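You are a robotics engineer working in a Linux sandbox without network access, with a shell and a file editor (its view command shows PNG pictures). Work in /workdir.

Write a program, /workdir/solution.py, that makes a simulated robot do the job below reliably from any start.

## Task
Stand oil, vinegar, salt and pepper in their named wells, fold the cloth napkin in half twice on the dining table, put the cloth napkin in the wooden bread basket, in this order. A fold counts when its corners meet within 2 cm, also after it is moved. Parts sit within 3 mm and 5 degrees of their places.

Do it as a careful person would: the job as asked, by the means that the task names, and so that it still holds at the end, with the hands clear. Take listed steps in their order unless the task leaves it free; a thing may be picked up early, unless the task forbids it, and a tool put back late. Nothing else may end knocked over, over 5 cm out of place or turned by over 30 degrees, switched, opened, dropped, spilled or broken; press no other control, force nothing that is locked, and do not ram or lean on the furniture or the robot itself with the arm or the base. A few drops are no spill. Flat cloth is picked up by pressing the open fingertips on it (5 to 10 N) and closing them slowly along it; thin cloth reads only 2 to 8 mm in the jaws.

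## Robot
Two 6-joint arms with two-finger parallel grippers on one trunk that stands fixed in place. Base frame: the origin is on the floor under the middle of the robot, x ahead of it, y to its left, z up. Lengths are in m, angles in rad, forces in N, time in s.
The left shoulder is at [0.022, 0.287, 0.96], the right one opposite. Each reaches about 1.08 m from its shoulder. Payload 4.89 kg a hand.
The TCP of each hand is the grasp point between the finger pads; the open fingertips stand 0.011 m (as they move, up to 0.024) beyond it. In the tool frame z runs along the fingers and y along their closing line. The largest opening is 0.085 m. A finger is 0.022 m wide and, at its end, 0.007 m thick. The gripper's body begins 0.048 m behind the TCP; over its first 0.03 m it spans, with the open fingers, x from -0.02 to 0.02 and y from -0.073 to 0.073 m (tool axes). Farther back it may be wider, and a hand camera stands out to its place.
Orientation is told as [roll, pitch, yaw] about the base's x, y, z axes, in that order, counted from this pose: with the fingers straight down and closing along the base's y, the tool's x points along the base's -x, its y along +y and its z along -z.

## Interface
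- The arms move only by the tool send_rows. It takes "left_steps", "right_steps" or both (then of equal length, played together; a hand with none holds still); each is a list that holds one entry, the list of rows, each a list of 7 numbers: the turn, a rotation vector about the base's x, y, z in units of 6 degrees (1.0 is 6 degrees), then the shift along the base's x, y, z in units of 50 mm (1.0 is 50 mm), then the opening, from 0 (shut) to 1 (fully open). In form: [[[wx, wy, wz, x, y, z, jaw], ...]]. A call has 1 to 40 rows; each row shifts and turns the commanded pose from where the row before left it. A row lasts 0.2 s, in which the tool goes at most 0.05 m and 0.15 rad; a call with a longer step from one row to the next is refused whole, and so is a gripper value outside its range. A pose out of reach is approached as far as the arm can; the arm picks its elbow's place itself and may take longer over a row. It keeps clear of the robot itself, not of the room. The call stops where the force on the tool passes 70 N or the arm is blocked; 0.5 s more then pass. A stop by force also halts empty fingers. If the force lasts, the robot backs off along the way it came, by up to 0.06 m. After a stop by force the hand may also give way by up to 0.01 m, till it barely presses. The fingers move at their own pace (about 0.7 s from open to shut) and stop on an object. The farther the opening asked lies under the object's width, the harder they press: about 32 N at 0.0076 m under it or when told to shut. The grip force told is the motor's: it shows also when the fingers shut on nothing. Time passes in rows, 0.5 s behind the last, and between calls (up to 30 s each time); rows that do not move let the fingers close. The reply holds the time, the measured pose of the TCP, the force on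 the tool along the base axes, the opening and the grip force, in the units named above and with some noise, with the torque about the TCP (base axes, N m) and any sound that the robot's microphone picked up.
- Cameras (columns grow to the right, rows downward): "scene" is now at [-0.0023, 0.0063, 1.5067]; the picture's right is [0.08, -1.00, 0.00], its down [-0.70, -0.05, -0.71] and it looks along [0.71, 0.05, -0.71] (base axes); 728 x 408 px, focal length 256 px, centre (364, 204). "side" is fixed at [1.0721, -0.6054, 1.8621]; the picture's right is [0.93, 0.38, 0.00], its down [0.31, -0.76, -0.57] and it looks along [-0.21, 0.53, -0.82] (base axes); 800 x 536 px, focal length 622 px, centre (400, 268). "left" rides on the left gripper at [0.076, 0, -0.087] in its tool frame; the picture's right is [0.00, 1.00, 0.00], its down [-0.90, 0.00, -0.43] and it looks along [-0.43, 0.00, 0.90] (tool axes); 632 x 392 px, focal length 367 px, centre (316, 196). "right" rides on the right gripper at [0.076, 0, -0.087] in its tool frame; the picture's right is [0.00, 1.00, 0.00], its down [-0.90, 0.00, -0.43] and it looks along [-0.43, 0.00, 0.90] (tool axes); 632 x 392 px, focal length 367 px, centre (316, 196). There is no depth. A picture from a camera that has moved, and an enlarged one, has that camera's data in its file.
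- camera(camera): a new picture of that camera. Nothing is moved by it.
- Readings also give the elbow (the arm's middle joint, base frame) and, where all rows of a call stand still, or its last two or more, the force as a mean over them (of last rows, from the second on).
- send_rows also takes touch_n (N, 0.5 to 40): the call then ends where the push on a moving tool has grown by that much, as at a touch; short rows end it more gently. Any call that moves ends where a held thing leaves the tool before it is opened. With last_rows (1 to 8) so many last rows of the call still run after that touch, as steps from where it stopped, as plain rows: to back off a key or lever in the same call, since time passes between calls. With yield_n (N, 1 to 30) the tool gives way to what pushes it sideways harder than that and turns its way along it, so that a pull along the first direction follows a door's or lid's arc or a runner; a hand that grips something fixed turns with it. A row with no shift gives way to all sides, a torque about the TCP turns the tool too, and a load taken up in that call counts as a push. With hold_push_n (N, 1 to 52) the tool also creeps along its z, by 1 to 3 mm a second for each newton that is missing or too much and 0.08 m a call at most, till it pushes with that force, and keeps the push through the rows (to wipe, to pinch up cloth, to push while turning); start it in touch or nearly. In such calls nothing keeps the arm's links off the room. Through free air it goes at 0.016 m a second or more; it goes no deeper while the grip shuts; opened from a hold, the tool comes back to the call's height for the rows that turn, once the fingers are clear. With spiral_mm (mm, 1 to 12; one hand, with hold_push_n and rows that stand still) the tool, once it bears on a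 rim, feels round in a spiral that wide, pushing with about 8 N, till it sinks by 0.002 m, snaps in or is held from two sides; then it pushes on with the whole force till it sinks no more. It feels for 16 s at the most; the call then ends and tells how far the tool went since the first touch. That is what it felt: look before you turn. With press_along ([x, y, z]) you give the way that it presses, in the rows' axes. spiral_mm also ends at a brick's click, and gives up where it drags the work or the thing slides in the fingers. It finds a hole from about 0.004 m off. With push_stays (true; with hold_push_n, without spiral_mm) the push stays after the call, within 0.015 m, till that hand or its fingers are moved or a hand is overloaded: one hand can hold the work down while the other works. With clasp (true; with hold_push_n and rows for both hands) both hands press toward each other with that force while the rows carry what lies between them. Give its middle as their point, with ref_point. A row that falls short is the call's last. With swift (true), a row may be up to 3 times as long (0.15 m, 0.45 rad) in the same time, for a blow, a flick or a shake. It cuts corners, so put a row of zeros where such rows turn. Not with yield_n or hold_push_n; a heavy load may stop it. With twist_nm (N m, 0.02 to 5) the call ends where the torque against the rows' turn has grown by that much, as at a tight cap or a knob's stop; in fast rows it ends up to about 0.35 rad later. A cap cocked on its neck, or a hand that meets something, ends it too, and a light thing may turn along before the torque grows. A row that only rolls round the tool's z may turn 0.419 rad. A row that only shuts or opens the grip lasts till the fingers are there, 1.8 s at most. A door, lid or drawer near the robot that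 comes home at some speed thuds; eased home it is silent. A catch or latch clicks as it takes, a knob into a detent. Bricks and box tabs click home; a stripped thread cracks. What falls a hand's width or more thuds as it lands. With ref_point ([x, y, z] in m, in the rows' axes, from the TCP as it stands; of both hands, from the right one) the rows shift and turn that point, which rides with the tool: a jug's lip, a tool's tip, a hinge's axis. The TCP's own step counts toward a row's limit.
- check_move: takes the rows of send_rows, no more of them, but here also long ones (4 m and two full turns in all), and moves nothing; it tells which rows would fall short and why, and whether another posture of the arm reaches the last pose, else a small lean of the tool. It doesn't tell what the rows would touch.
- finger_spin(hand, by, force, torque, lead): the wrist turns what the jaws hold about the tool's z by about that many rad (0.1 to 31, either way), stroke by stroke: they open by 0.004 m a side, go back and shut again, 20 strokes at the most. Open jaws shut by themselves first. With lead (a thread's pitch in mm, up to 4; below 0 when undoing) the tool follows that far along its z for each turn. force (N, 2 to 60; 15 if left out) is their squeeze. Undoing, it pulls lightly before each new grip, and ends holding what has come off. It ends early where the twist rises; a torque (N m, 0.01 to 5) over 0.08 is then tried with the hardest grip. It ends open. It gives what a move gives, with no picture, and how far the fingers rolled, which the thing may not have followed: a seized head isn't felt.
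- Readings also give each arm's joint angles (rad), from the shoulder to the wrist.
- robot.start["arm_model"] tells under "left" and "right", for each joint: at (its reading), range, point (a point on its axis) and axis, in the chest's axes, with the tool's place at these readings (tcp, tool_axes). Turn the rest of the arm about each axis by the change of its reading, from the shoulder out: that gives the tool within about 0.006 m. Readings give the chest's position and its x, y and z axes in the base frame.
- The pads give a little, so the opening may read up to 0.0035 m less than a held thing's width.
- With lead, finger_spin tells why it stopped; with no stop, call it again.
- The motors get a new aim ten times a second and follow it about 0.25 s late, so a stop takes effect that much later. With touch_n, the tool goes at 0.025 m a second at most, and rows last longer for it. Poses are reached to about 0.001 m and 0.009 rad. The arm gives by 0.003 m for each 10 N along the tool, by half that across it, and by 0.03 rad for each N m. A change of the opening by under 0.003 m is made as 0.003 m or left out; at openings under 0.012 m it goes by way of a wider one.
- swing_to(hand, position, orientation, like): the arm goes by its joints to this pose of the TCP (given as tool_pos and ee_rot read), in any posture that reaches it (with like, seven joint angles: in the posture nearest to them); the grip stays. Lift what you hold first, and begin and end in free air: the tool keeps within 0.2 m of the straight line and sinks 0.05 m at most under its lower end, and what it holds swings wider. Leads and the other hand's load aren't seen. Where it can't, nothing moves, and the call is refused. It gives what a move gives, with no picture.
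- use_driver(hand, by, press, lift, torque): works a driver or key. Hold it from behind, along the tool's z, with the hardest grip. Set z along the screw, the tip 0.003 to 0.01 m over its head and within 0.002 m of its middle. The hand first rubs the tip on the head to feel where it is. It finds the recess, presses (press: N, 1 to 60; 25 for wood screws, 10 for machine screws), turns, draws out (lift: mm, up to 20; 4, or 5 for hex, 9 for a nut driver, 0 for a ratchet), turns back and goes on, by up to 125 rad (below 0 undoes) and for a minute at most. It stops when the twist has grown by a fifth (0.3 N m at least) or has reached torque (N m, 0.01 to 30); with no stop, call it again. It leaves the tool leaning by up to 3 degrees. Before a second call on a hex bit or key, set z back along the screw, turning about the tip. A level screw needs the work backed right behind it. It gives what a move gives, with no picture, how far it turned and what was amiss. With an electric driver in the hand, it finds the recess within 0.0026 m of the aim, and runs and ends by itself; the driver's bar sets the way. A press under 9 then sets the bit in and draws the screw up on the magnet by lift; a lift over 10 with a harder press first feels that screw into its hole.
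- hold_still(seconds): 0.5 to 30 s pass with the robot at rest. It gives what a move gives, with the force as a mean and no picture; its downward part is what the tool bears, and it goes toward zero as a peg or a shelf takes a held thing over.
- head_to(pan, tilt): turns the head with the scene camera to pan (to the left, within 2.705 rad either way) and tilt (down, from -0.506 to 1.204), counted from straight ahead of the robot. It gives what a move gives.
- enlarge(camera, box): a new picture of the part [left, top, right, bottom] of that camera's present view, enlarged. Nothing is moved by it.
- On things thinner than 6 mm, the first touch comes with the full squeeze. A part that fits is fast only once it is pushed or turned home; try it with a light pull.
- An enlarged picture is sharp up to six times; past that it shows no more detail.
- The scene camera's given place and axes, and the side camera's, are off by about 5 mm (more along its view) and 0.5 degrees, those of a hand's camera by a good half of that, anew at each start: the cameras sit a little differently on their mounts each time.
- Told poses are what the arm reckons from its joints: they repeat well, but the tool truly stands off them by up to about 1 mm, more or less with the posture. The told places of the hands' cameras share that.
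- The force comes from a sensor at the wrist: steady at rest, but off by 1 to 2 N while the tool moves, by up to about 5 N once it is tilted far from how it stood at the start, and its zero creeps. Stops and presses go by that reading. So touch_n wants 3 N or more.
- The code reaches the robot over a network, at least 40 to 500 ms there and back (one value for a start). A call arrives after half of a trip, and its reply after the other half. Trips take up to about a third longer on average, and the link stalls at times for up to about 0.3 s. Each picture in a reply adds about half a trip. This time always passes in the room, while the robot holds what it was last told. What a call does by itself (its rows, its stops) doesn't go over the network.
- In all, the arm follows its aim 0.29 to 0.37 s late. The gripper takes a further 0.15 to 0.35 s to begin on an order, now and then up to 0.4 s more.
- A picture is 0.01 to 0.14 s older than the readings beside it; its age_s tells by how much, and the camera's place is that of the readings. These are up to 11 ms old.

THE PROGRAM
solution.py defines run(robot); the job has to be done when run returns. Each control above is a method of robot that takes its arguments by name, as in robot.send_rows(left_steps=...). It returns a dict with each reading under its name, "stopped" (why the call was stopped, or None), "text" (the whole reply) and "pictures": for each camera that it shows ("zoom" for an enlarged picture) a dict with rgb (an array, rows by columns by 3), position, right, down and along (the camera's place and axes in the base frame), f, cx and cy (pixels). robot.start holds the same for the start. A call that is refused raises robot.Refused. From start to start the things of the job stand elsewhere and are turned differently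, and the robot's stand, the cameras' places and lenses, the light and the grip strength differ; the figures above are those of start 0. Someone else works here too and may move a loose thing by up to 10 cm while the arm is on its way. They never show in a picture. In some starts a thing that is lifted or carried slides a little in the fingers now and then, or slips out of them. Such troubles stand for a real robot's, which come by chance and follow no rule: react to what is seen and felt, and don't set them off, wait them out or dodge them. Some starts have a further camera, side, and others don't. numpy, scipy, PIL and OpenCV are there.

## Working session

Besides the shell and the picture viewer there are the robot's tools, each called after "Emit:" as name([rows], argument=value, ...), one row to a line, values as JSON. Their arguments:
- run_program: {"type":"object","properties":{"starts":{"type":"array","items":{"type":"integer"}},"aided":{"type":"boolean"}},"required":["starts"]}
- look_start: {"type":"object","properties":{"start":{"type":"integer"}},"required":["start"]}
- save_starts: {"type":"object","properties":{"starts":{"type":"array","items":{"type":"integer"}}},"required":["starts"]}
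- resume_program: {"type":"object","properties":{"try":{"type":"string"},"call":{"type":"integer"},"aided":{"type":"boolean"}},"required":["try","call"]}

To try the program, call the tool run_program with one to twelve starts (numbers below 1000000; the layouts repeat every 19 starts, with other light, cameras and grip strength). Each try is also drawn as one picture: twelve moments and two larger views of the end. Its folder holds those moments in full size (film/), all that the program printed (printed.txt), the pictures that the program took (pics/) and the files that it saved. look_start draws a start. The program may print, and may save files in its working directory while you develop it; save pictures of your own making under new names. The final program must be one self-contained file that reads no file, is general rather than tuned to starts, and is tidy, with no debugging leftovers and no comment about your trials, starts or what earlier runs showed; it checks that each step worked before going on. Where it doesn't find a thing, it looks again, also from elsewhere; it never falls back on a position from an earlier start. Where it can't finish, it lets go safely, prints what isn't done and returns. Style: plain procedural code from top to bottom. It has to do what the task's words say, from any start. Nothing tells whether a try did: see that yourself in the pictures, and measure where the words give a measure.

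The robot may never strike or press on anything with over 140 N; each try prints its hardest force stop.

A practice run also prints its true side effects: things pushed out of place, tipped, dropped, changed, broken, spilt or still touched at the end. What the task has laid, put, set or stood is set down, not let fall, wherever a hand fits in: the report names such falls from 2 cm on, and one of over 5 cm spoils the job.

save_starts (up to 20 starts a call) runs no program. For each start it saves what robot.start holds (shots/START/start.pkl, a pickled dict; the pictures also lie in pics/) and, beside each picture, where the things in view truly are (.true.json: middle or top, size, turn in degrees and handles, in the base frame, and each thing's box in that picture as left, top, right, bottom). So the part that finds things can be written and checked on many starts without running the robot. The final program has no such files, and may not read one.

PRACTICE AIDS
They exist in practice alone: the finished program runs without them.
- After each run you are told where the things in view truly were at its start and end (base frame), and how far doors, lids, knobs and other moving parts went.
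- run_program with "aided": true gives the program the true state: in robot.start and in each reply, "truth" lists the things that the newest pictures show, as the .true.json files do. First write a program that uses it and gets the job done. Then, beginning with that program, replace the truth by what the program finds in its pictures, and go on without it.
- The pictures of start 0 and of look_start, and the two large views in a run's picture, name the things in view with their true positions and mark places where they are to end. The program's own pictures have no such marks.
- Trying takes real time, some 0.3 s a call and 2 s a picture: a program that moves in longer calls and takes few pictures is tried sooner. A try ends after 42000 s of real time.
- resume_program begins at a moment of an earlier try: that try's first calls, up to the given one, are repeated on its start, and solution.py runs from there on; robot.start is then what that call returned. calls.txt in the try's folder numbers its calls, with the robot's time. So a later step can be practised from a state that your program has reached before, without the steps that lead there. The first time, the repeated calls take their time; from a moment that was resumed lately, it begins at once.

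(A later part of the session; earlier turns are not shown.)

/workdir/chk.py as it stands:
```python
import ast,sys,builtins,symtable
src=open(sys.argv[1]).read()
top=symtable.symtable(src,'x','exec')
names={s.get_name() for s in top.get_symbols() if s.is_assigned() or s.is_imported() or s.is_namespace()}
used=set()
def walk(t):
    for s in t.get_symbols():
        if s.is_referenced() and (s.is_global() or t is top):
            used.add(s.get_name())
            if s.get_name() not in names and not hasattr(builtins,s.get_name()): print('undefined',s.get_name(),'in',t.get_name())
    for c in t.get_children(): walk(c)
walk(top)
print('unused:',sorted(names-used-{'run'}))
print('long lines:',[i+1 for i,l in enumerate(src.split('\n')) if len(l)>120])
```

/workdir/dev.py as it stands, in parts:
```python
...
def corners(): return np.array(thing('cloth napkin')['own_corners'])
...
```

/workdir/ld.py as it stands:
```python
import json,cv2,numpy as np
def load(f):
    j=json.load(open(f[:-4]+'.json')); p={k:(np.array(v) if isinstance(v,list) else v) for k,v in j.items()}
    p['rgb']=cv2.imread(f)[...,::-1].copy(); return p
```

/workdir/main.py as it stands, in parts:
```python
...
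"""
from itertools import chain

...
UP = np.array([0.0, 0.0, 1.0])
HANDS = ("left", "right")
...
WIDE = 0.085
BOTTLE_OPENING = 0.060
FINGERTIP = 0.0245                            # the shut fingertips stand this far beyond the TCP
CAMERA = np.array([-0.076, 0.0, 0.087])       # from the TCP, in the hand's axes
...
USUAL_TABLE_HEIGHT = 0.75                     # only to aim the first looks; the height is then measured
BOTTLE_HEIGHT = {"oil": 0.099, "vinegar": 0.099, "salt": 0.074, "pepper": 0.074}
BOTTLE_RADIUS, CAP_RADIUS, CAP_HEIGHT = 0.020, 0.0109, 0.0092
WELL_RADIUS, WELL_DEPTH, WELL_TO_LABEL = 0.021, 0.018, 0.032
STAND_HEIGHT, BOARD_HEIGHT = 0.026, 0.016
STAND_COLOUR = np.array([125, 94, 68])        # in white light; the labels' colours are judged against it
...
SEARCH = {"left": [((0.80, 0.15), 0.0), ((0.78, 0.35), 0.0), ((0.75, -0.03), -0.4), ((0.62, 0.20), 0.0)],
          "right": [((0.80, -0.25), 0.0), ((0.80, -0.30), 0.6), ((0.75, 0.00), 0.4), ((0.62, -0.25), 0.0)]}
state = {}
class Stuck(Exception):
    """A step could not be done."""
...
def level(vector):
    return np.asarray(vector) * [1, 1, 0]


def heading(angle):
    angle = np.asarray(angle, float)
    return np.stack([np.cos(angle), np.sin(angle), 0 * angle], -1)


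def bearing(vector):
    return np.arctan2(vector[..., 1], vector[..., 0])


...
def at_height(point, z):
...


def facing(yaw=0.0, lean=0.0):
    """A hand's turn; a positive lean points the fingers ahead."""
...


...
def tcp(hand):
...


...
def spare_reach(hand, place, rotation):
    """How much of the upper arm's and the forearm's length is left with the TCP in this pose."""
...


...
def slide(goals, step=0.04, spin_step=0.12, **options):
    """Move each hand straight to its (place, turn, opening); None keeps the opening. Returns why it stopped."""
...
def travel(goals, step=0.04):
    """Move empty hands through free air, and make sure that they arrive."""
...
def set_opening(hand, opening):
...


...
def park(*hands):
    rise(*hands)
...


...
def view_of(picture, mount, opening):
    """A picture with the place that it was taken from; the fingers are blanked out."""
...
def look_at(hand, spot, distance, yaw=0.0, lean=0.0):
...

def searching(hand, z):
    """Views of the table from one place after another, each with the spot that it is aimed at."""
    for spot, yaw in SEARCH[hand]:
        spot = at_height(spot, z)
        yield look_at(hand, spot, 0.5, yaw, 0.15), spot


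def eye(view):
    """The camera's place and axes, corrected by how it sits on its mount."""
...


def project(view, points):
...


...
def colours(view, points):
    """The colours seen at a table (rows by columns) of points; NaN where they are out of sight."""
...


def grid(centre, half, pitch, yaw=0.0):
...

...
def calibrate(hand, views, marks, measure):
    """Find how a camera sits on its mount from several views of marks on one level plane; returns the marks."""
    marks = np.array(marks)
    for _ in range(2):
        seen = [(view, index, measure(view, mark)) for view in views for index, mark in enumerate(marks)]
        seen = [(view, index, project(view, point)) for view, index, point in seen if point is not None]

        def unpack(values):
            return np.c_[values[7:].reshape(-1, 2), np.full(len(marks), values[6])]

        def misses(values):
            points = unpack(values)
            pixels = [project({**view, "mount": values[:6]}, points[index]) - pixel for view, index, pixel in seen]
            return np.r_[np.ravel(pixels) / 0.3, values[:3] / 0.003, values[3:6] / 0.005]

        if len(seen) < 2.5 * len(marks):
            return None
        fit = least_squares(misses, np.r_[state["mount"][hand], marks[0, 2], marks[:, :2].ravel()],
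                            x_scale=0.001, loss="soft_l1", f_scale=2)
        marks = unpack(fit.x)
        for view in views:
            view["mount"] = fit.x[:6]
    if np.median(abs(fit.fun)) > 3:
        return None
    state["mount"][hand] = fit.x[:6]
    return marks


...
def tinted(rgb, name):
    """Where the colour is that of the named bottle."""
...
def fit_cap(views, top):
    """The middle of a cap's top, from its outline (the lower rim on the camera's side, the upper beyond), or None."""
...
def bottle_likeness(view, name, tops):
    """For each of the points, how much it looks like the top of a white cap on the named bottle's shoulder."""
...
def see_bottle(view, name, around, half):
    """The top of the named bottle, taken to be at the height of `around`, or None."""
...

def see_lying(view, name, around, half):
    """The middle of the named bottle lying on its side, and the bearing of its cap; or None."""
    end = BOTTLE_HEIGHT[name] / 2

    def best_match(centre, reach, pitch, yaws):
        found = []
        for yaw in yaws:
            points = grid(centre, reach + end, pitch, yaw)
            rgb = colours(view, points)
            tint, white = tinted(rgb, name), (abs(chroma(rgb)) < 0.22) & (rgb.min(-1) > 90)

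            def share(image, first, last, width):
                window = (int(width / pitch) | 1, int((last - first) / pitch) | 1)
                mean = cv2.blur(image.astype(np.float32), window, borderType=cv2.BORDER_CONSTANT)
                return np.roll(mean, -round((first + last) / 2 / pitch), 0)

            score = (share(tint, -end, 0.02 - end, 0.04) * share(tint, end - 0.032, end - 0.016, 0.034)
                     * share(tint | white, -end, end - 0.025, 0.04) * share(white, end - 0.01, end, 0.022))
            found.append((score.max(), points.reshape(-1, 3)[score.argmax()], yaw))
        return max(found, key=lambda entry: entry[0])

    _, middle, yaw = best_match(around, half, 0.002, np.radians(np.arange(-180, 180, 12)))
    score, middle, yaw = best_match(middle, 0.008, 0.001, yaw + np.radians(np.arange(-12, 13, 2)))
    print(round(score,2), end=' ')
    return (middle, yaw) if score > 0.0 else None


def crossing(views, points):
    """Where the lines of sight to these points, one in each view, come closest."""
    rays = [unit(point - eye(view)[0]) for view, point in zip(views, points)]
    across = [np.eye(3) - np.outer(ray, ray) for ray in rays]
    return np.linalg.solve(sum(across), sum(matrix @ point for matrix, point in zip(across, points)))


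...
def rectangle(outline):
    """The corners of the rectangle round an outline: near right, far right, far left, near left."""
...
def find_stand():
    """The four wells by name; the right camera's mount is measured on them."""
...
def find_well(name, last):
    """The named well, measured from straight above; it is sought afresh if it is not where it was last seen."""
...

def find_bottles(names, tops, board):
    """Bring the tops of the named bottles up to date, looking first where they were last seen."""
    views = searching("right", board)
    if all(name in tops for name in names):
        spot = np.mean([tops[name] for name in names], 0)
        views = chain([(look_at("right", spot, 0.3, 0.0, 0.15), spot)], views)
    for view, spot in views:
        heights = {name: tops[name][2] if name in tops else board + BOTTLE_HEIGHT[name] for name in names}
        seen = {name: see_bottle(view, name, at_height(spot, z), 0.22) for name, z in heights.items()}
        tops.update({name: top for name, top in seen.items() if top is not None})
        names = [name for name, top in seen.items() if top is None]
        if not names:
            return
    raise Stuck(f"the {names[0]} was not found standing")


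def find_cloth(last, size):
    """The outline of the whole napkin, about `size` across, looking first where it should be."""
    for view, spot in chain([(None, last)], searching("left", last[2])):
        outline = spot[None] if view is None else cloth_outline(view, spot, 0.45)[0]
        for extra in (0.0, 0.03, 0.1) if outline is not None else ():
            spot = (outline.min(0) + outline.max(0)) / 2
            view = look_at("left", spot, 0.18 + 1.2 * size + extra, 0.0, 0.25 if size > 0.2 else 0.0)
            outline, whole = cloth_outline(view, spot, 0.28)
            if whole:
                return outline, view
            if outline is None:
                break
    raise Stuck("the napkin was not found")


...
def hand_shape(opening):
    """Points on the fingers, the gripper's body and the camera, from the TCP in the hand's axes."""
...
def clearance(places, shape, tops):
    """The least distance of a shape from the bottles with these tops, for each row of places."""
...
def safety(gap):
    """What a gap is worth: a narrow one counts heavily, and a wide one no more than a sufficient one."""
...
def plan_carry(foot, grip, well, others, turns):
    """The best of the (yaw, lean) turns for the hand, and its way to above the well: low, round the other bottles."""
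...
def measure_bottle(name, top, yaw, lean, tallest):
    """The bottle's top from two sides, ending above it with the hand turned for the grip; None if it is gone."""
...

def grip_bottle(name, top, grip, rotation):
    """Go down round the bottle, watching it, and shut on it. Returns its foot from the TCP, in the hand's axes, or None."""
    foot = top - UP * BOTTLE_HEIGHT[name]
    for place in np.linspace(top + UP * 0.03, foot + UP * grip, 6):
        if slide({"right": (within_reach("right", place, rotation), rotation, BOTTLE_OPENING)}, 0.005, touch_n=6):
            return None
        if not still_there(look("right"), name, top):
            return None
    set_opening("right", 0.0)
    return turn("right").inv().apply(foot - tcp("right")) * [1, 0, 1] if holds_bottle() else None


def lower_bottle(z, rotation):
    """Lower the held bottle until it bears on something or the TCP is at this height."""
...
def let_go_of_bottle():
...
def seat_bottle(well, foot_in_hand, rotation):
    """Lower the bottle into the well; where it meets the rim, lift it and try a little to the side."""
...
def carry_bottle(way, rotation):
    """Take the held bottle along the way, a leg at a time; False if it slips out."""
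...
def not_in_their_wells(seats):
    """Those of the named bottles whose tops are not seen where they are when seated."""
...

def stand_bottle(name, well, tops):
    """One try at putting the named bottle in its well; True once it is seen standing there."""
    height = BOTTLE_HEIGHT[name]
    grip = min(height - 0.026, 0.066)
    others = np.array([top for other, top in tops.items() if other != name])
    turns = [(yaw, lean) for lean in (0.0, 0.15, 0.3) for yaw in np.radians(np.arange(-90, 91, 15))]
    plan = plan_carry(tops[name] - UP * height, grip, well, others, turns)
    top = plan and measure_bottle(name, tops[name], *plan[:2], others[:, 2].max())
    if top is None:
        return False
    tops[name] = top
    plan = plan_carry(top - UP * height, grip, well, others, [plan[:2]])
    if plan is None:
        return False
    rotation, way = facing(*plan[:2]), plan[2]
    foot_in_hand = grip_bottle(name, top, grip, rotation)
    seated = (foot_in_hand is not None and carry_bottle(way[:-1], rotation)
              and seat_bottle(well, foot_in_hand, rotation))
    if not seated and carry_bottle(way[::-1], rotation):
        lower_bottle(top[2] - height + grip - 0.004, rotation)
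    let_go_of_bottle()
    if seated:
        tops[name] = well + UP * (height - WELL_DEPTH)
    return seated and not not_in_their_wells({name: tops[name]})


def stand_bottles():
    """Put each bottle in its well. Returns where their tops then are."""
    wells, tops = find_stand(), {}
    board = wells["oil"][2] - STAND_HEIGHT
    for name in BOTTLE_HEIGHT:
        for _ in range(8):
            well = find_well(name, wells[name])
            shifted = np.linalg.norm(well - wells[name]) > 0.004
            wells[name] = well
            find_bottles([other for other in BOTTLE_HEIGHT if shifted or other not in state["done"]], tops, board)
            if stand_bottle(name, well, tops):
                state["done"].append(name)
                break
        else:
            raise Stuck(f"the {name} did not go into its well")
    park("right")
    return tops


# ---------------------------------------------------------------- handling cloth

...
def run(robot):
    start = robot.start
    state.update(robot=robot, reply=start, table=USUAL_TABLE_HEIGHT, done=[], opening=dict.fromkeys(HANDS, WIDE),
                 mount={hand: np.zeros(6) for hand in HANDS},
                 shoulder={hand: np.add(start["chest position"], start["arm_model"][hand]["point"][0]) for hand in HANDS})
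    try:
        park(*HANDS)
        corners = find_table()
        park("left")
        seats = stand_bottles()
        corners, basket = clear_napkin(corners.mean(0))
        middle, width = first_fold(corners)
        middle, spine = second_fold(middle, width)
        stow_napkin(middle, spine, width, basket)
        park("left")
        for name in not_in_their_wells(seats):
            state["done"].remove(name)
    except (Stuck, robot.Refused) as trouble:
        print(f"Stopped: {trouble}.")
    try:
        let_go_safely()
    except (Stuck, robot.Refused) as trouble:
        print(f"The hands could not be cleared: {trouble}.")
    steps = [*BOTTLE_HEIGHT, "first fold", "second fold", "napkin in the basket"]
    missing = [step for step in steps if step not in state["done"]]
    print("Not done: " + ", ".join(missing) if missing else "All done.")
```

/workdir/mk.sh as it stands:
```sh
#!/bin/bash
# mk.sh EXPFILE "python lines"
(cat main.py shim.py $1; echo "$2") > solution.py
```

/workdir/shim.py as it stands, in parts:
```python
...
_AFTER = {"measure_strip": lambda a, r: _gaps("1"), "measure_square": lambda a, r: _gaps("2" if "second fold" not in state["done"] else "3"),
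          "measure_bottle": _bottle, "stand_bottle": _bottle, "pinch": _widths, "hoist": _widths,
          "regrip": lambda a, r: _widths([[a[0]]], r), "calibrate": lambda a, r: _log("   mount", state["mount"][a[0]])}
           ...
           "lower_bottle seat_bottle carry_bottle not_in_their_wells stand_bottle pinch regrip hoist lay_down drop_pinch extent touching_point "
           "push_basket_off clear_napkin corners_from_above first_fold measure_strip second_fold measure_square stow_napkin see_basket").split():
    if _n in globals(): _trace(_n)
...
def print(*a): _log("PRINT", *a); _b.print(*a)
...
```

View /workdir/my/a.png

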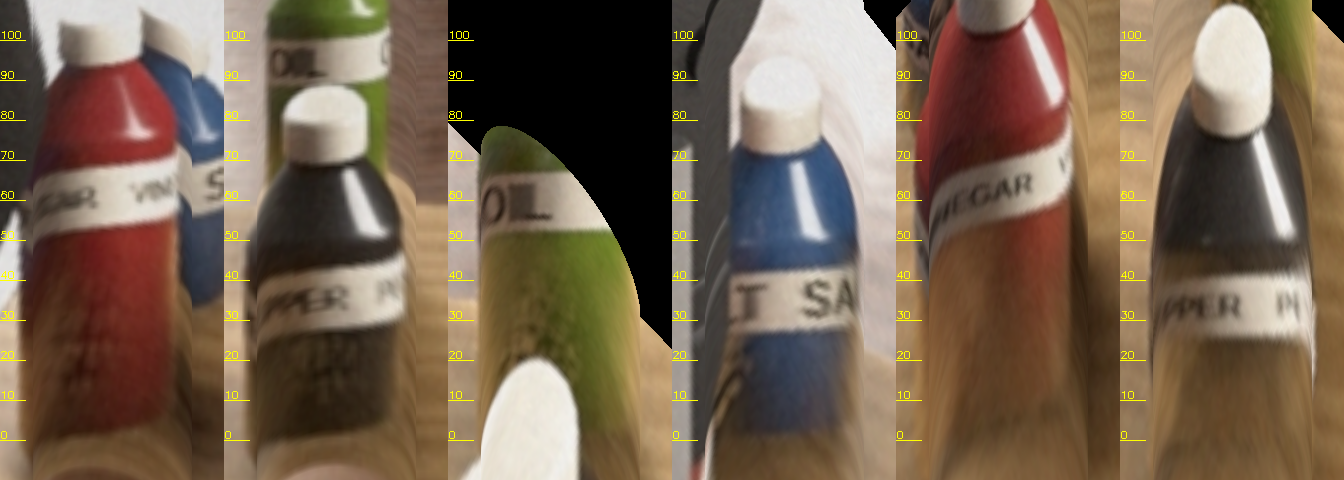

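```bash
cd /workdir && cp main.py my/main_032.py && python3 - <<'E'
s=open('main.py').read()
a=s.index('def see_lying(view'); b=s.index('def crossing(views')
new='''def lying_likeness(view, name, tops, yaw):
    """For each of the points, how much it looks like the top of the named bottle, lying with its cap toward `yaw`."""
    axis, side = heading([yaw, yaw + np.pi / 2])
    sight = eye(view)[0] - tops
    angles = np.arctan2(sight @ side, sight @ UP)[:, None, None] + np.linspace(-1.15, 1.15, 6)[:, None]
    spokes = np.cos(angles) * UP + np.sin(angles) * side

    def band(*depths):
        radii = np.interp(depths, [CAP_HEIGHT + 0.004, SHOULDER_DEPTH], [CAP_RADIUS, BOTTLE_RADIUS])
        points = [tops[:, None] - axis * depth + spokes * radius for depth, radius in zip(depths, radii)]
        return np.nan_to_num(colours(view, np.concatenate(points, 1)))

    cap, label = band(0.002, 0.007), band(LABEL_DEPTHS[0] + 0.002, LABEL_DEPTHS[1] - 0.002)
    shoulder, body = band(0.02, 0.028), band(*np.linspace(LABEL_DEPTHS[1] + 0.003, BOTTLE_HEIGHT[name] - 0.003, 3))
    likeness = 1.0
    for white, tint in ((cap, shoulder), (label, body)):
        contrast = white.min(-1).mean(1) - tint.min(-1).mean(1)
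        likeness *= np.clip(contrast / 150, 0, None) * (tinted(tint, name) & tint.any(-1)).mean(1)
    return np.sqrt(likeness)


def see_lying(views, name, around, half, heights):
    """The best match for the named bottle lying on its side: its likeness, its top and the bearing of its cap."""
    def best_match(centre, reach, pitch, heights, yaws):
        found = []
        for z, yaw in product(heights, yaws):
            tops = grid(at_height(centre, z), reach, pitch).reshape(-1, 3)
            likeness = np.mean([lying_likeness(view, name, tops, yaw) for view in views], 0)
            found.append((likeness.max(), tops[likeness.argmax()], yaw))
        return max(found, key=lambda entry: entry[0])

    _, top, yaw = best_match(around, half, 0.004, heights, np.radians(np.arange(-180, 180, 12)))
    nearby = np.linspace(-1, 1, 9)
    return best_match(top, 0.006, 0.001, top[2] + nearby * 0.008 * (len(views) > 1), yaw + nearby * 0.15)


'''
s=s[:a]+new+s[b:]
s=s.replace('from itertools import chain','from itertools import chain, product')
s=s.replace('BOTTLE_RADIUS, CAP_RADIUS, CAP_HEIGHT = 0.020, 0.0109, 0.0092\n','BOTTLE_RADIUS, CAP_RADIUS, CAP_HEIGHT = 0.020, 0.0109, 0.0092\nSHOULDER_DEPTH, LABEL_DEPTHS = 0.025, (0.0315, 0.0465)      # under a bottle\'s top\n')
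open('main.py','w').write(s)
E
cat > t_l.py <<'E'
import glob,time
from main import *
from ld import load
np.set_printoptions(precision=3,suppress=True,linewidth=200)
ims=[]
for d,n,true,k in (('018_start512','salt',(.893,-.29),5),('018_start515','salt',(.83,-.167),5),('012_start2','pepper',(.938,-.305),5)):
    vs=[view_of(load(f),np.zeros(6),.085) for f in sorted(glob.glob(f'runs/{d}/pics/*right.png'))[-k:]]
    row=[]
    for g in [[v] for v in vs]+[vs[:4]]:
        t=time.time(); sc,top,yaw=see_lying(g,n,np.array([.87,-.24,.786]),.22 if len(g)==1 else .12,[.786])
        mid=top-heading(yaw)*BOTTLE_HEIGHT[n]/2
        print(d,'%.2f'%sc,mid-[*true,.786],round(np.degrees(yaw)),'%.1fs'%(time.time()-t))
        P=grid(mid,.06,.0005,yaw)[::-1,::-1]; im=np.nan_to_num(colours(g[0],P)).astype('u1').copy()
        e=int(BOTTLE_HEIGHT[n]*1000); cv2.rectangle(im,(80,120-e),(160,120+e),(255,0,0),1); row.append(im)
    ims.append(np.hstack(row))
cv2.imwrite('my/a.png',np.vstack(ims)[...,::-1])
E
python3 t_l.py
```

```text
018_start512 0.16 [ 0.015 -0.002  0.   ] 60 2.6s
018_start512 0.25 [0.037 0.223 0.   ] -46 2.4s
018_start512 0.16 [-0.081  0.175  0.   ] -116 2.5s
018_start512 0.21 [0.034 0.285 0.   ] -34 2.7s
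018_start512 0.35 [-0.006  0.211  0.   ] -114 2.6s
018_start512 0.11 [-0.006  0.004 -0.002] -99 3.4s
018_start515 0.52 [-0.     0.001  0.   ] 177 2.6s
018_start515 0.38 [-0.  0.  0.] -184 2.6s
018_start515 0.37 [0.001 0.003 0.   ] -182 2.7s
018_start515 0.43 [-0.    -0.001  0.   ] -184 2.8s
018_start515 0.42 [0.058 0.081 0.   ] -108 2.7s
018_start515 0.38 [-0.    -0.001  0.   ] -184 3.1s
012_start2 0.89 [0.006 0.004 0.   ] -12 2.9s
012_start2 0.75 [0.007 0.006 0.   ] -8 2.9s
012_start2 0.83 [0.002 0.007 0.   ] -12 2.9s
012_start2 0.76 [0.003 0.006 0.   ] -12 2.8s
012_start2 0.60 [0.007 0.005 0.   ] -12 3.0s
012_start2 0.57 [ 0.01   0.003 -0.006] -10 3.6s
```

View /workdir/my/a.png

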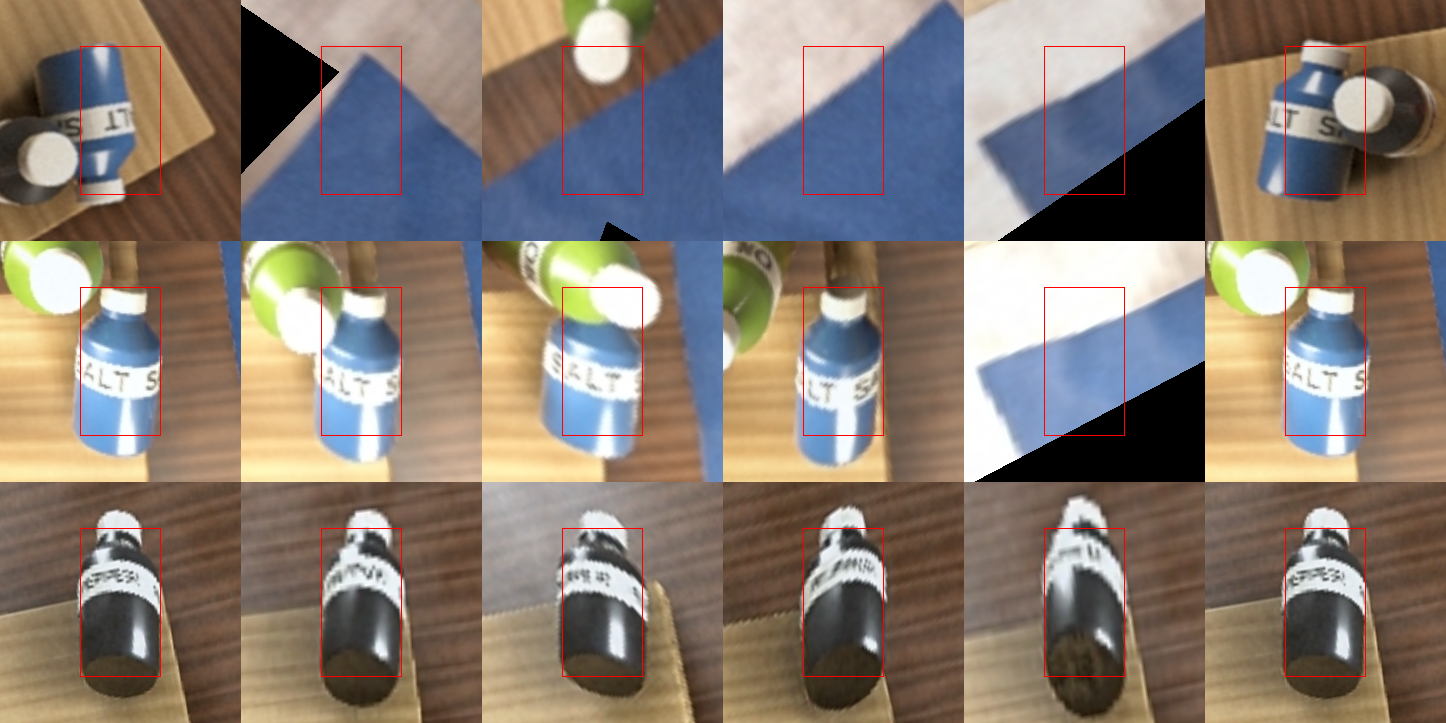

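```bash
cd /workdir && cat > t_l4.py <<'E'
import glob,time
from main import *
from ld import load
np.set_printoptions(precision=3,suppress=True,linewidth=200)
v=view_of(load('runs/018_start512/pics/125_right.png'),np.zeros(6),.085)
for yaw in np.radians([-120,-110,-100]):
    tops=grid(np.array([.88,-.325,.786]),.015,.001).reshape(-1,3); l=lying_likeness(v,'salt',tops,yaw); print(l.max(),tops[l.argmax()])
yaw=np.radians(-110);top=np.array([.88,-.325,.786])
P=top-heading(yaw)*np.arange(-.005,.08,.004)[:,None]+UP*.016
print(colours(v,P[None])[0].round().astype(int).tolist())
E
python3 t_l4.py
```

```text
0.12954383079658127 [ 0.885 -0.325  0.786]
0.1658415067743322 [ 0.878 -0.323  0.786]
0.15451556296893532 [ 0.885 -0.324  0.786]
[[80, 53, 34], [82, 55, 36], [166, 152, 140], [223, 220, 212], [223, 221, 214], [89, 98, 124], [73, 100, 136], [80, 109, 144], [92, 117, 150], [60, 92, 131], [215, 218, 215], [204, 200, 193], [214, 208, 197], [217, 217, 209], [72, 98, 133], [70, 98, 134], [81, 107, 140], [98, 116, 149], [119, 135, 158], [152, 164, 179], [184, 191, 204], [149, 122, 92]]
```

```bash
cd /workdir && cat >> t_l4.py <<'E'
top=np.array([.879,-.323,.786]); axis,side=heading([yaw,yaw+np.pi/2]); sight=eye(v)[0]-top
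ang=np.arctan2(sight@side,sight@UP)+np.linspace(-1.15,1.15,6)[:,None]; sp=np.cos(ang)*UP+np.sin(ang)*side
im=np.nan_to_num(v['rgb']).astype('u1'); im=cv2.resize(im,None,fx=8,fy=8,interpolation=cv2.INTER_CUBIC)
for d in (.002,.007,.02,.028,.0335,.0445,.05,.06,.071):
    r=np.interp(d,[.0132,.025],[.0109,.02]); P=top-axis*d+sp*r
    c=colours(v,P[None])[0]; print(d,c.round().astype(int).tolist(),tinted(c,'salt').astype(int))
    for p in project(v,P): cv2.circle(im,tuple(int(x) for x in (p+.5)*8),3,(255,0,0),-1)
c=((project(v,top-axis*.037)+.5)*8).astype(int); cv2.imwrite('my/a.png',im[max(c[1]-400,0):c[1]+400,max(c[0]-400,0):c[0]+400,::-1])
E
python3 t_l4.py | tail -9
```

```text
0.002 [[124, 101, 76], [152, 133, 115], [188, 178, 161], [217, 209, 200], [223, 215, 210], [172, 162, 153]] [0 0 0 0 0 0]
0.007 [[95, 74, 57], [118, 101, 86], [162, 152, 138], [204, 195, 180], [221, 218, 208], [206, 196, 183]] [0 0 0 0 0 0]
0.02 [[218, 215, 202], [221, 219, 215], [60, 82, 118], [212, 215, 219], [74, 102, 141], [157, 134, 113]] [0 0 1 0 1 0]
0.028 [[219, 213, 200], [218, 213, 200], [45, 60, 79], [57, 83, 117], [66, 102, 146], [103, 108, 124]] [0 0 1 1 1 0]
0.0335 [[218, 210, 197], [215, 212, 199], [143, 137, 128], [210, 203, 195], [211, 212, 217], [221, 213, 208]] [0 0 0 0 0 0]
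0.0445 [[63, 60, 56], [84, 76, 66], [155, 151, 138], [204, 197, 183], [210, 208, 207], [213, 207, 199]] [0 0 0 0 0 0]
0.05 [[40, 33, 26], [43, 44, 47], [47, 61, 81], [55, 83, 118], [75, 107, 146], [100, 109, 128]] [0 0 1 1 1 0]
0.06 [[60, 49, 40], [46, 47, 49], [40, 57, 77], [55, 83, 118], [89, 117, 151], [99, 104, 124]] [0 0 1 1 1 0]
0.071 [[77, 63, 48], [46, 45, 51], [43, 58, 80], [65, 89, 122], [199, 206, 212], [100, 104, 121]] [0 0 1 1 0 0]
```

View /workdir/my/a.png

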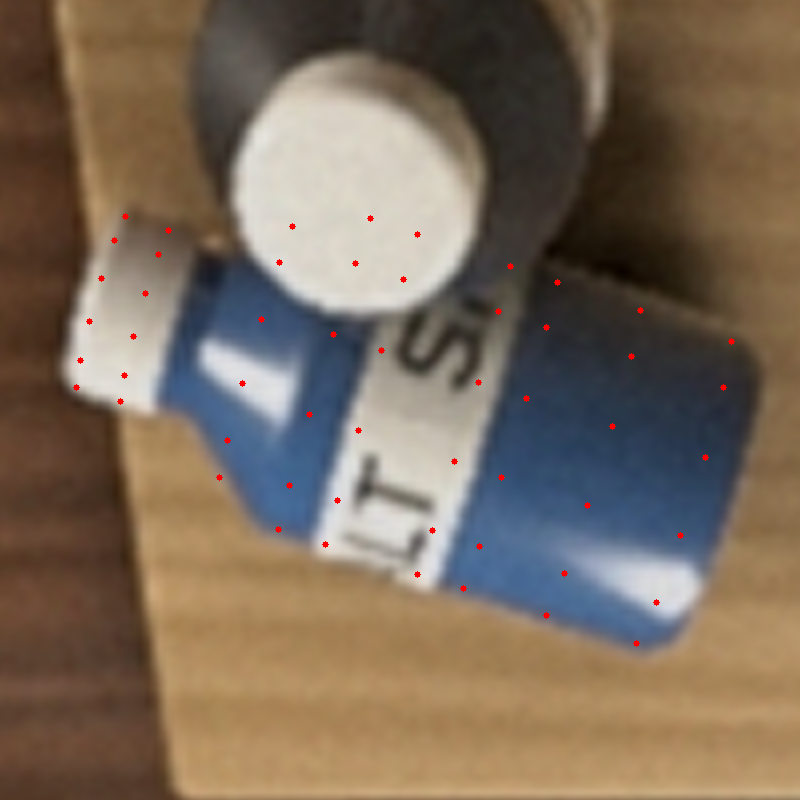

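```bash
cd /workdir && python3 - <<'E'
s=open('main.py').read()
a=s.index('def lying_likeness('); b=s.index('def see_lying(')
new='''def lying_likeness(view, name, tops, yaw):
    """For each of the points, how much it looks like the top of the named bottle, lying with its cap toward `yaw`.

    Every line along the bottle has to show the white cap, the tinted shoulder, the white label and the tinted body."""
    axis, side = heading([yaw, yaw + np.pi / 2])
    sight = eye(view)[0] - tops
    angles = np.arctan2(sight @ side, sight @ UP)[:, None, None] + np.linspace(-1.2, 1.2, 7)[:, None]
    spokes = np.cos(angles) * UP + np.sin(angles) * side
    depths = [0.0045, 0.018, *np.add.outer(LABEL_DEPTHS, [-0.003, 0.003]).ravel(), BOTTLE_HEIGHT[name] - 0.004]
    radii = np.interp(depths, [CAP_HEIGHT + 0.004, SHOULDER_DEPTH], [CAP_RADIUS, BOTTLE_RADIUS])
    rgb = np.array([colours(view, tops[:, None] - axis * depth + spokes * radius)
                    for depth, radius in zip(depths, radii)])
    cap, neck, shoulder, label_top, label_end, body, _ = np.log(rgb.min(-1) + 10)
    steps = np.nan_to_num([cap - neck, label_top - shoulder, label_end - body])
    pattern = np.cbrt(np.clip(steps, 0, 0.8).prod(0)) / 0.8
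    return pattern.mean(1) * tinted(rgb[[1, 2, 5, 6]], name).mean((0, 2))


'''
s=s[:a]+new+s[b:]
open('main.py','w').write(s)
E
python3 t_l.py
```

```text
018_start512 0.28 [-0.003  0.002  0.   ] -108 2.5s
018_start512 0.10 [-0.003  0.005  0.   ] -110 1.9s
018_start512 0.12 [-0.011  0.003  0.   ] -94 2.3s
018_start512 0.12 [0.013 0.23  0.   ] 14 2.6s
018_start512 0.10 [-0.202  0.195  0.   ] -68 2.0s
018_start512 0.12 [-0.002  0.003 -0.002] -108 2.5s
018_start515 0.50 [0.001 0.002 0.   ] 172 2.2s
018_start515 0.36 [-0.    -0.001  0.   ] 172 2.0s
018_start515 0.34 [ 0.    -0.005  0.   ] 168 2.2s
018_start515 0.45 [ 0.    -0.003  0.   ] 170 2.5s
018_start515 0.07 [-0.114  0.039  0.   ] 96 1.9s
018_start515 0.37 [ 0.001 -0.004 -0.002] 168 2.5s
012_start2 0.77 [0.006 0.004 0.   ] -12 2.9s
012_start2 0.69 [0.008 0.006 0.   ] -12 2.4s
012_start2 0.77 [0.003 0.006 0.   ] -12 2.5s
012_start2 0.79 [0.004 0.006 0.   ] -12 3.4s
012_start2 0.43 [0.008 0.005 0.   ] -12 2.6s
012_start2 0.56 [0.005 0.006 0.   ] -12 3.3s
```

```bash
cd /workdir && python3 - <<'E'
s=open('main.py').read()
def rep(a,b,n=1):
    global s
    assert s.count(a)==n,(a,s.count(a)); s=s.replace(a,b)
rep('''            likeness = np.mean([lying_likeness(view, name, tops, yaw) for view in views], 0)
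''','''            likeness = np.prod([lying_likeness(view, name, tops, yaw) + 0.02 for view in views], 0) ** (1 / len(views))
''')
rep('''def searching(hand, z):
    """Views of the table from one place after another, each with the spot that it is aimed at."""
    for spot, yaw in SEARCH[hand]:
''','''def searching(hand, z, likely=None):
    """Views from one place after another, each with the spot that it is aimed at: a likely one, then the table."""
    for yaw in (0.0, 1.0) if likely is not None else ():
        yield look_at(hand, likely, 0.3, yaw, 0.15), likely
    for spot, yaw in SEARCH[hand]:
''')
a=s.index('def find_bottles('); b=s.index('def find_cloth(')
s=s[:a]+'''def find_bottles(names, tops, board):
    """Bring the tops of the named bottles up to date. Returns the names of those that are not found standing."""
    likely = np.mean([tops[name] for name in names], 0) if all(name in tops for name in names) else None
    for view, spot in searching("right", board, likely):
        heights = {name: tops[name][2] if name in tops else board + BOTTLE_HEIGHT[name] for name in names}
        seen = {name: see_bottle(view, name, at_height(spot, z), 0.22) for name, z in heights.items()}
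        tops.update({name: top for name, top in seen.items() if top is not None})
        names = [name for name, top in seen.items() if top is None]
        if not names:
            break
    if len(tops) < 3:
        raise Stuck("the bottles were not found")
    return names


def find_lying(name, last, board):
    """The top of the named bottle, lying on its side, and the bearing of its cap, measured from three sides."""
    heights = np.array([board, state["table"], board + STAND_HEIGHT]) + BOTTLE_RADIUS
    for view, spot in searching("right", board, last):
        likeness, top, yaw = see_lying([view], name, spot, 0.22, heights[:2])
        if likeness > 0.1:
            middle = top - heading(yaw) * BOTTLE_HEIGHT[name] / 2
            views = [look_at("right", middle, 0.22, yaw) for yaw in (-1.4, 0.0, 1.4)]
            likeness, top, yaw = see_lying(views, name, middle, 0.08, heights)
            if likeness > 0.14:
                return top, yaw
    raise Stuck(f"the {name} was not found")


'''+s[b:]
a=s.index('def stand_bottles('); b=s.index('# ---------------------------------------------------------------- handling cloth')
s=s[:a]+'''def plan_lift(name, top, cap_yaw, others):
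    """The best grip from above on a lying bottle: how far from its top, and the hand's yaw and lean."""
    plans = []
    for depth, yaw, lean in product(np.arange(0.03, BOTTLE_HEIGHT[name] - 0.005, 0.004),
                                    bearing(heading([cap_yaw, cap_yaw + np.pi])), np.linspace(-0.45, 0.45, 7)):
        place, rotation = top - heading(cap_yaw) * depth + UP * OVER_AXIS, facing(yaw, lean)
        if abs(yaw - 0.2) < 2.6 and spare_reach("right", at_height(place, state["table"] + 0.165), rotation) > 0:
            room = clearance(place, rotation.apply(hand_shape(LYING_OPENING)), others)
            effort = 0.05 * abs(depth - 0.6 * BOTTLE_HEIGHT[name]) + 0.01 * abs(lean) + 0.001 * abs(yaw)
            plans.append((safety(room) - effort, depth, yaw, lean))
    if not plans:
        raise Stuck(f"the {name} lies out of reach")
    return max(plans)[1:]


def right_bottle(name, top, cap_yaw, others, workplace):
    """Lay a fallen bottle down at the workplace, grip it anew with the hand leaning over its cap, and stand it up."""
    depth, yaw, lean = plan_lift(name, top, cap_yaw, others)
    place, high = top - heading(cap_yaw) * depth + UP * OVER_AXIS, state["table"] + 0.165
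    travel({"right": (tcp("right"), facing(yaw / 2), LYING_OPENING)})
    for height in (high, max(others[:, 2].max() + 0.03, place[2] + 0.05)):
        travel({"right": (at_height(place, height), facing(yaw, lean), None)})
    if slide({"right": (place, facing(yaw, lean), None)}, 0.005, touch_n=8):
        return
    set_opening("right", 0.0)
    cap_ahead = np.sign(np.cos(cap_yaw - yaw))
    across = bearing(workplace - state["shoulder"]["right"]) + np.pi / 2
    lying = workplace + UP * (BOTTLE_RADIUS + OVER_AXIS)
    start = lying + heading(across) * cap_ahead * (0.04 - depth)
    for place, hand_yaw in ((at_height(place, high), yaw), (at_height((place + start) / 2, high), (yaw + across) / 2),
                            (at_height(start, high), across), (start + UP * 0.015, across)):
        if not carry_bottle([place], facing(hand_yaw, lean)):
            return
    lower_bottle(start[2] - 0.012, facing(across, lean))
    set_opening("right", LYING_OPENING)
    lean = 0.6 if cap_ahead < 0 else 0.6 - np.pi / 2      # less of a lean where it brings the camera down
    slide({"right": (lying + UP * 0.001, facing(across, lean), None)}, 0.01, 0.08)
    set_opening("right", 0.0)
    upright = facing(across, lean + cap_ahead * np.pi / 2)
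    standing = workplace + UP * (BOTTLE_HEIGHT[name] - 0.04)
    if carry_bottle([workplace + UP * 0.085], facing(across, lean)):
        slide({"right": (tcp("right"), upright, None)}, spin_step=0.08)
        if carry_bottle([standing + UP * 0.015], upright):
            lower_bottle(standing[2] - 0.012, upright)


def stand_bottles(workplace):
    """Put each bottle in its well; one that has fallen is first stood up at the workplace. Returns their tops."""
    wells, tops = find_stand(), {}
    board = wells["oil"][2] - STAND_HEIGHT
    for name in BOTTLE_HEIGHT:
        for _ in range(8):
            well = find_well(name, wells[name])
            shifted = np.linalg.norm(well - wells[name]) > 0.004
            wells[name] = well
            sought = [other for other in BOTTLE_HEIGHT if shifted or other not in state["done"]]
            if name in find_bottles(sought, tops, board):
                top, cap_yaw = find_lying(name, tops.pop(name, None), board)
                right_bottle(name, top, cap_yaw, np.array(list(tops.values())), workplace)
                let_go_of_bottle()
                park("right")
                tops[name] = workplace + UP * BOTTLE_HEIGHT[name]
            elif stand_bottle(name, well, tops):
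                state["done"].append(name)
                break
        else:
            raise Stuck(f"the {name} did not go into its well")
    park("right")
    return tops


'''+s[b:]
rep('BOTTLE_OPENING = 0.060\n','BOTTLE_OPENING, LYING_OPENING = 0.060, 0.052\nOVER_AXIS = 0.007                             # the TCP over the axis of a lying bottle that it grips\n')
rep('seats = stand_bottles()','seats = stand_bottles(corners.mean(0) - [0.09, 0, 0])')
open('main.py','w').write(s)
s=open('shim.py').read()
s=s.replace('"push_basket_off clear','"find_lying see_lying plan_lift right_bottle push_basket_off clear').replace('"stand_bottle": _bottle,','"stand_bottle": _bottle, "find_lying": _bottle, "right_bottle": _bottle,')
open('shim.py','w').write(s)
E
python3 chk.py main.py; for r in 018_start512 018_start515 012_start2; do echo == $r; grep -n "mount\|find_stand\|find_table\|stand_bottle\|grip_bottle\|find_bottles" runs/$r/log.txt | cut -c1-230; done; sed -n 97,101p runs/018_start512/calls.txt | cut -c1-150
```

```text
unused: []
long lines: [711, 1128]
== 018_start512
3:   mount [0.0019 0.0023 0.0019 0.0016 0.0006 0.0025]
4:  20.1 #13 w74 find_table  -> [[0.6877,-0.1256,0.7516],[0.9869,-0.0864,0.7516],[0.9523,0.2155,0.7516],[0.6529,0.1764,0.7516]]
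6:   mount [-0.0006  0.0011  0.0025  0.0008 -0.0038 -0.0006]
7:  36.7 #24 w129 find_stand  -> {oil:[0.7621,-0.2032,0.7921], salt:[0.6923,-0.2034,0.7921], vinegar:[0.7622,-0.275,0.7921], pepper:[0.6924,-0.2752,0.7921]}
9:  42.7 #28 w148 find_bottles  -> None
14:  63.0 #45 w216  grip_bottle oil -> [0.0003,0.0,-0.0663]
20:  79.5 #56 w282 stand_bottle oil -> True
23:  82.7 #60 w293 find_bottles  -> None
28: 102.1 #77 w357  grip_bottle vinegar -> [0.0,-0.0,-0.066]
34: 116.2 #87 w419 stand_bottle vinegar -> True
37: 119.9 #91 w432 find_bottles  -> None
43: 130.6 #97 w466  grip_bottle salt -> None
45: 133.5 #99 w475 stand_bottle salt -> False
== 018_start515
3:   mount [ 0.0018 -0.     -0.0044  0.0008  0.0036  0.0025]
4:  22.4 #13 w80 find_table  -> [[0.6879,-0.1236,0.7514],[0.9849,-0.0842,0.7514],[0.9519,0.2152,0.7514],[0.6539,0.1769,0.7514]]
6:   mount [-0.0004  0.0012  0.0001 -0.0018  0.0027  0.0043]
7:  41.8 #24 w144 find_stand  -> {oil:[0.7629,-0.2037,0.7945], salt:[0.6928,-0.2034,0.7945], vinegar:[0.7625,-0.2758,0.7945], pepper:[0.6924,-0.2754,0.7945]}
9:  48.5 #28 w167 find_bottles  -> None
14:  75.3 #45 w254  grip_bottle oil -> [-0.0006,0.0,-0.0658]
20:  91.2 #54 w318 stand_bottle oil -> True
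23:  95.6 #58 w333 find_bottles  -> None
28: 119.0 #75 w413  grip_bottle vinegar -> [-0.0001,-0.0,-0.0663]
34: 134.7 #85 w482 stand_bottle vinegar -> True
37: 139.5 #89 w494 find_bottles  -> None
43: 151.8 #95 w526  grip_bottle salt -> None
45: 155.4 #97 w534 stand_bottle salt -> False
48: 175.1 #109 w596 find_bottles  -> None
52: 179.7 #111 w607 stand_bottle salt -> False
== 012_start2
2:   mount [ 0.0007  0.0001  0.0013  0.0015  0.0005 -0.0005]
3:  17.1 #13 w52 find_table  -> [[0.6869,-0.1253,0.7508],[0.9853,-0.0857,0.7508],[0.9513,0.2153,0.7508],[0.6522,0.1764,0.7508]]
5:   mount [-0.0021 -0.0024 -0.0022  0.0008 -0.0064 -0.002 ]
6:  33.0 #24 w102 find_stand  -> {pepper:[0.6932,-0.2755,0.7939], vinegar:[0.763,-0.2757,0.7939], oil:[0.7632,-0.2038,0.7939], salt:[0.6933,-0.2037,0.7939]}
8:  38.2 #28 w118 find_bottles  -> None
13:  52.7 #36 w163  grip_bottle oil -> [-0.0008,-0.0,-0.0657]
19:  68.1 #47 w228 stand_bottle oil -> True
22:  71.0 #51 w240 find_bottles  -> None
27:  84.3 #59 w282  grip_bottle vinegar -> [0.0002,-0.0,-0.0654]
33:  95.8 #67 w328 stand_bottle vinegar -> True
36:  99.1 #71 w340 find_bottles  -> None
41: 112.6 #79 w384  grip_bottle salt -> [0.0001,0.0,-0.0477]
47: 128.3 #90 w447 stand_bottle salt -> True
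50: 131.2 #94 w458 find_bottles  -> None
55: 141.5 #101 w489  grip_bottle pepper -> None
57: 144.5 #103 w497 stand_bottle pepper -> False
97 130.8 s camera
98 132.3 s send_rows
99 133.5 s send_rows
100 135.5 s send_rows
101 135.6 s camera
```

```bash
cd /workdir && sed -n 46,60p runs/018_start515/log.txt | cut -c1-250; cat > t_l5.py <<'E'
import glob,time
from main import *
from ld import load
np.set_printoptions(precision=3,suppress=True,linewidth=200)
for d,n,k in (('018_start512','salt',6),('018_start515','salt',13),('012_start2','pepper',6)):
    for f in sorted(glob.glob(f'runs/{d}/pics/*right.png'))[-k:]:
        v=view_of(load(f),np.zeros(6),.085); t=see_bottle(v,n,np.array([.85,-.2,.84]),.22)
        if t is not None: print(f,t,bottle_likeness(v,n,t[None]),fit_cap([v],t))
E
python3 t_l5.py
```

```text
   TRUE salt {'centre': [0.83, -0.167, 0.786], 'size': [0.04, 0.04, 0.075], 'yaw': 82.0, 'tilt': 90, 'foot_top_z': [0.757, 0.814]}
 157.6 #99 w541 find_well salt -> [0.6924,-0.2037,0.7945]
 175.1 #109 w596 find_bottles  -> None
 175.1 #109 w596  plan_carry  -> (0.2618, 0.1500, [[0.7951,-0.176,0.8525],[0.7848,-0.1374,0.8525],[0.7282,-0.1526,0.8525],[0.6924,-0.2037,0.8525]])
 179.7 #111 w607  measure_bottle salt -> None
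   TRUE salt {'centre': [0.83, -0.167, 0.786], 'size': [0.04, 0.04, 0.075], 'yaw': 82.0, 'tilt': 90, 'foot_top_z': [0.757, 0.814]}
 179.7 #111 w607 stand_bottle salt -> False
   TRUE salt {'centre': [0.83, -0.167, 0.786], 'size': [0.04, 0.04, 0.075], 'yaw': 82.0, 'tilt': 90, 'foot_top_z': [0.757, 0.814]}
 183.9 #113 w619 find_well salt -> [0.6923,-0.2035,0.7945]
PRINT Stopped: the salt was not found standing.
PRINT Not done: salt, pepper, first fold, second fold, napkin in the basket
END wall 672 cpu 8
runs/018_start515/pics/133_right.png [ 0.795 -0.176  0.84 ] [0.075] None
runs/018_start515/pics/146_right.png [ 0.907 -0.014  0.84 ] [0.742] None
runs/012_start2/pics/127_right.png [ 0.768 -0.24   0.84 ] [0.3] [ 0.756 -0.243  0.855]
runs/012_start2/pics/129_right.png [ 0.961 -0.198  0.84 ] [0.155] [ 0.963 -0.198  0.838]
runs/012_start2/pics/131_right.png [ 0.786 -0.194  0.84 ] [0.259] [ 0.768 -0.199  0.873]
runs/012_start2/pics/136_right.png [ 0.786 -0.209  0.84 ] [0.257] [ 0.765 -0.198  0.872]
runs/012_start2/pics/138_right.png [ 0.772 -0.241  0.84 ] [0.2] [ 0.779 -0.24   0.832]
```

```bash
cd /workdir && python3 - <<'E'
s=open('main.py').read()
def rep(a,b,n=1):
    global s
    assert s.count(a)==n,(a,s.count(a)); s=s.replace(a,b)
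a=s.index('def stand_bottle(name'); b=s.index('def plan_lift(')
s=s[:a]+'''def aim_at_bottle(name, rough, well, others):
    """Bring the hand over the standing bottle. Returns its top, the hand's turn and the way to the well, or None."""
    height = BOTTLE_HEIGHT[name]
    turns = [(yaw, lean) for lean in (0.0, 0.15, 0.3) for yaw in np.radians(np.arange(-90, 91, 15))]
    plan = plan_carry(rough - UP * height, GRIP_HEIGHT[name], well, others, turns)
    top = plan and measure_bottle(name, rough, *plan[:2], others[:, 2].max())
    if top is None or np.linalg.norm(level(others - top), axis=1).min() < 1.5 * BOTTLE_RADIUS:
        return None
    plan = plan_carry(top - UP * height, GRIP_HEIGHT[name], well, others, [plan[:2]])
    return plan and (top, facing(*plan[:2]), plan[2])


def stand_bottle(name, well, top, rotation, way):
    """One try at putting the named bottle in its well; True if it went in. If not, it is put back."""
    foot_in_hand = grip_bottle(name, top, rotation)
    seated = (foot_in_hand is not None and carry_bottle(way[:-1], rotation)
              and seat_bottle(well, foot_in_hand, rotation))
    if not seated and carry_bottle(way[::-1], rotation):
        lower_bottle(top[2] - BOTTLE_HEIGHT[name] + GRIP_HEIGHT[name] - 0.004, rotation)
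    let_go_of_bottle()
    return seated


'''+s[b:]
rep('''            if name in find_bottles(sought, tops, board):
                top, cap_yaw = find_lying(name, tops.pop(name, None), board)
                right_bottle(name, top, cap_yaw, np.array(list(tops.values())), workplace)
                let_go_of_bottle()
                park("right")
                tops[name] = workplace + UP * BOTTLE_HEIGHT[name]
            elif stand_bottle(name, well, tops):
                state["done"].append(name)
                break
''','''            last, missing = tops.get(name), find_bottles(sought, tops, board)
            others = np.array([top for other, top in tops.items() if other != name])
            aim = None if name in missing else aim_at_bottle(name, tops[name], well, others)
            fallen = None if aim else find_lying(name, last, board)
            if fallen:
                right_bottle(name, *fallen, others, workplace)
                let_go_of_bottle()
                park("right")
                tops[name] = workplace + UP * BOTTLE_HEIGHT[name]
            elif aim and stand_bottle(name, well, *aim):
                tops[name] = well + UP * (BOTTLE_HEIGHT[name] - WELL_DEPTH)
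                if not not_in_their_wells({name: tops[name]}):
                    state["done"].append(name)
                    break
''')
rep('''    raise Stuck(f"the {name} was not found")


def find_cloth''','''    return None


def find_cloth''')
rep('"""The top of the named bottle, lying on its side, and the bearing of its cap, measured from three sides."""','"""The top of the named bottle, lying on its side, and the bearing of its cap, seen from three sides; or None."""')
rep('''def grip_bottle(name, top, grip, rotation):
    """Go down round the bottle, watching it, and shut on it. Returns its foot from the TCP, in the hand's axes, or None."""
    foot = top - UP * BOTTLE_HEIGHT[name]
    for place in np.linspace(top + UP * 0.03, foot + UP * grip, 6):''','''def grip_bottle(name, top, rotation):
    """Go down round the bottle, watching it, and shut on it. Returns its foot in the hand's axes, or None."""
    foot = top - UP * BOTTLE_HEIGHT[name]
    for place in np.linspace(top + UP * 0.03, foot + UP * GRIP_HEIGHT[name], 6):''')
rep('BOTTLE_RADIUS, CAP_RADIUS, CAP_HEIGHT =','GRIP_HEIGHT = {"oil": 0.066, "vinegar": 0.066, "salt": 0.048, "pepper": 0.048}\nBOTTLE_RADIUS, CAP_RADIUS, CAP_HEIGHT =')
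rep('''    start = robot.start
    state.update(robot=robot, reply=start, table=USUAL_TABLE_HEIGHT, done=[], opening=dict.fromkeys(HANDS, WIDE),
                 mount={hand: np.zeros(6) for hand in HANDS},
                 shoulder={hand: np.add(start["chest position"], start["arm_model"][hand]["point"][0]) for hand in HANDS})
''','''    chest, arms = robot.start["chest position"], robot.start["arm_model"]
    state.update(robot=robot, reply=robot.start, table=USUAL_TABLE_HEIGHT, done=[],
                 opening=dict.fromkeys(HANDS, WIDE), mount={hand: np.zeros(6) for hand in HANDS},
                 shoulder={hand: np.add(chest, arms[hand]["point"][0]) for hand in HANDS})
''')
open('main.py','w').write(s)
E
python3 chk.py main.py
cat > expl.py <<'E'
_R = {512: dict(mount=[-0.0006,0.0011,0.0025,0.0008,-0.0038,-0.0006], z=.7921, name="salt", done=["oil","vinegar"]),
      515: dict(mount=[-0.0004,0.0012,0.0001,-0.0018,0.0027,0.0043], z=.7945, name="salt", done=["oil","vinegar"]),
      2: dict(mount=[-0.0021,-0.0024,-0.0022,0.0008,-0.0064,-0.002], z=.7939, name="pepper", done=["oil","vinegar","salt"])}
def _run(robot):
    r = _R[_K]
    state.update(robot=robot, reply=robot.start, table=.7505, done=list(r["done"]), opening={"left": WIDE, "right": .054}, mount={h: np.zeros(6) for h in HANDS},
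                 shoulder={"left": np.array([.06, .42, .96]), "right": np.array([.06, -.42, .96])})
    state["mount"]["right"] = np.array(r["mount"]); z = r["z"]
    wells = {"oil": np.array([.7625,-.2037,z]), "vinegar": np.array([.7625,-.2755,z]), "salt": np.array([.6925,-.2035,z]), "pepper": np.array([.6925,-.2753,z])}
    tops = {n: np.array([*p, z - .026 + BOTTLE_HEIGHT[n]]) for n, p in {"salt": (.925,-.195), "pepper": (.85,-.285)}.items()}
    tops.update({n: wells[n] + UP * (BOTTLE_HEIGHT[n] - WELL_DEPTH) for n in r["done"]})
    import inspect
    src = open("solution.py").read() if _os.path.exists("solution.py") else open("/workdir/solution.py").read()
    a = src.index("def stand_bottles("); body = src[a:src.index("\n\n\n", a)]
    body = body.replace("wells, tops = find_stand(), {}", "wells, tops = _W, _T").replace("for name in BOTTLE_HEIGHT:", f"for name in [{r['name']!r}]:")
    globals().update(_W=wells, _T=tops); exec(body, globals())
    try: stand_bottles(np.array([.73, .046, .7516]))
    except Stuck as e: print("stuck", e)
    print(state["done"])
E
./mk.sh expl.py "_K=512"
```

```text
unused: []
long lines: []
```

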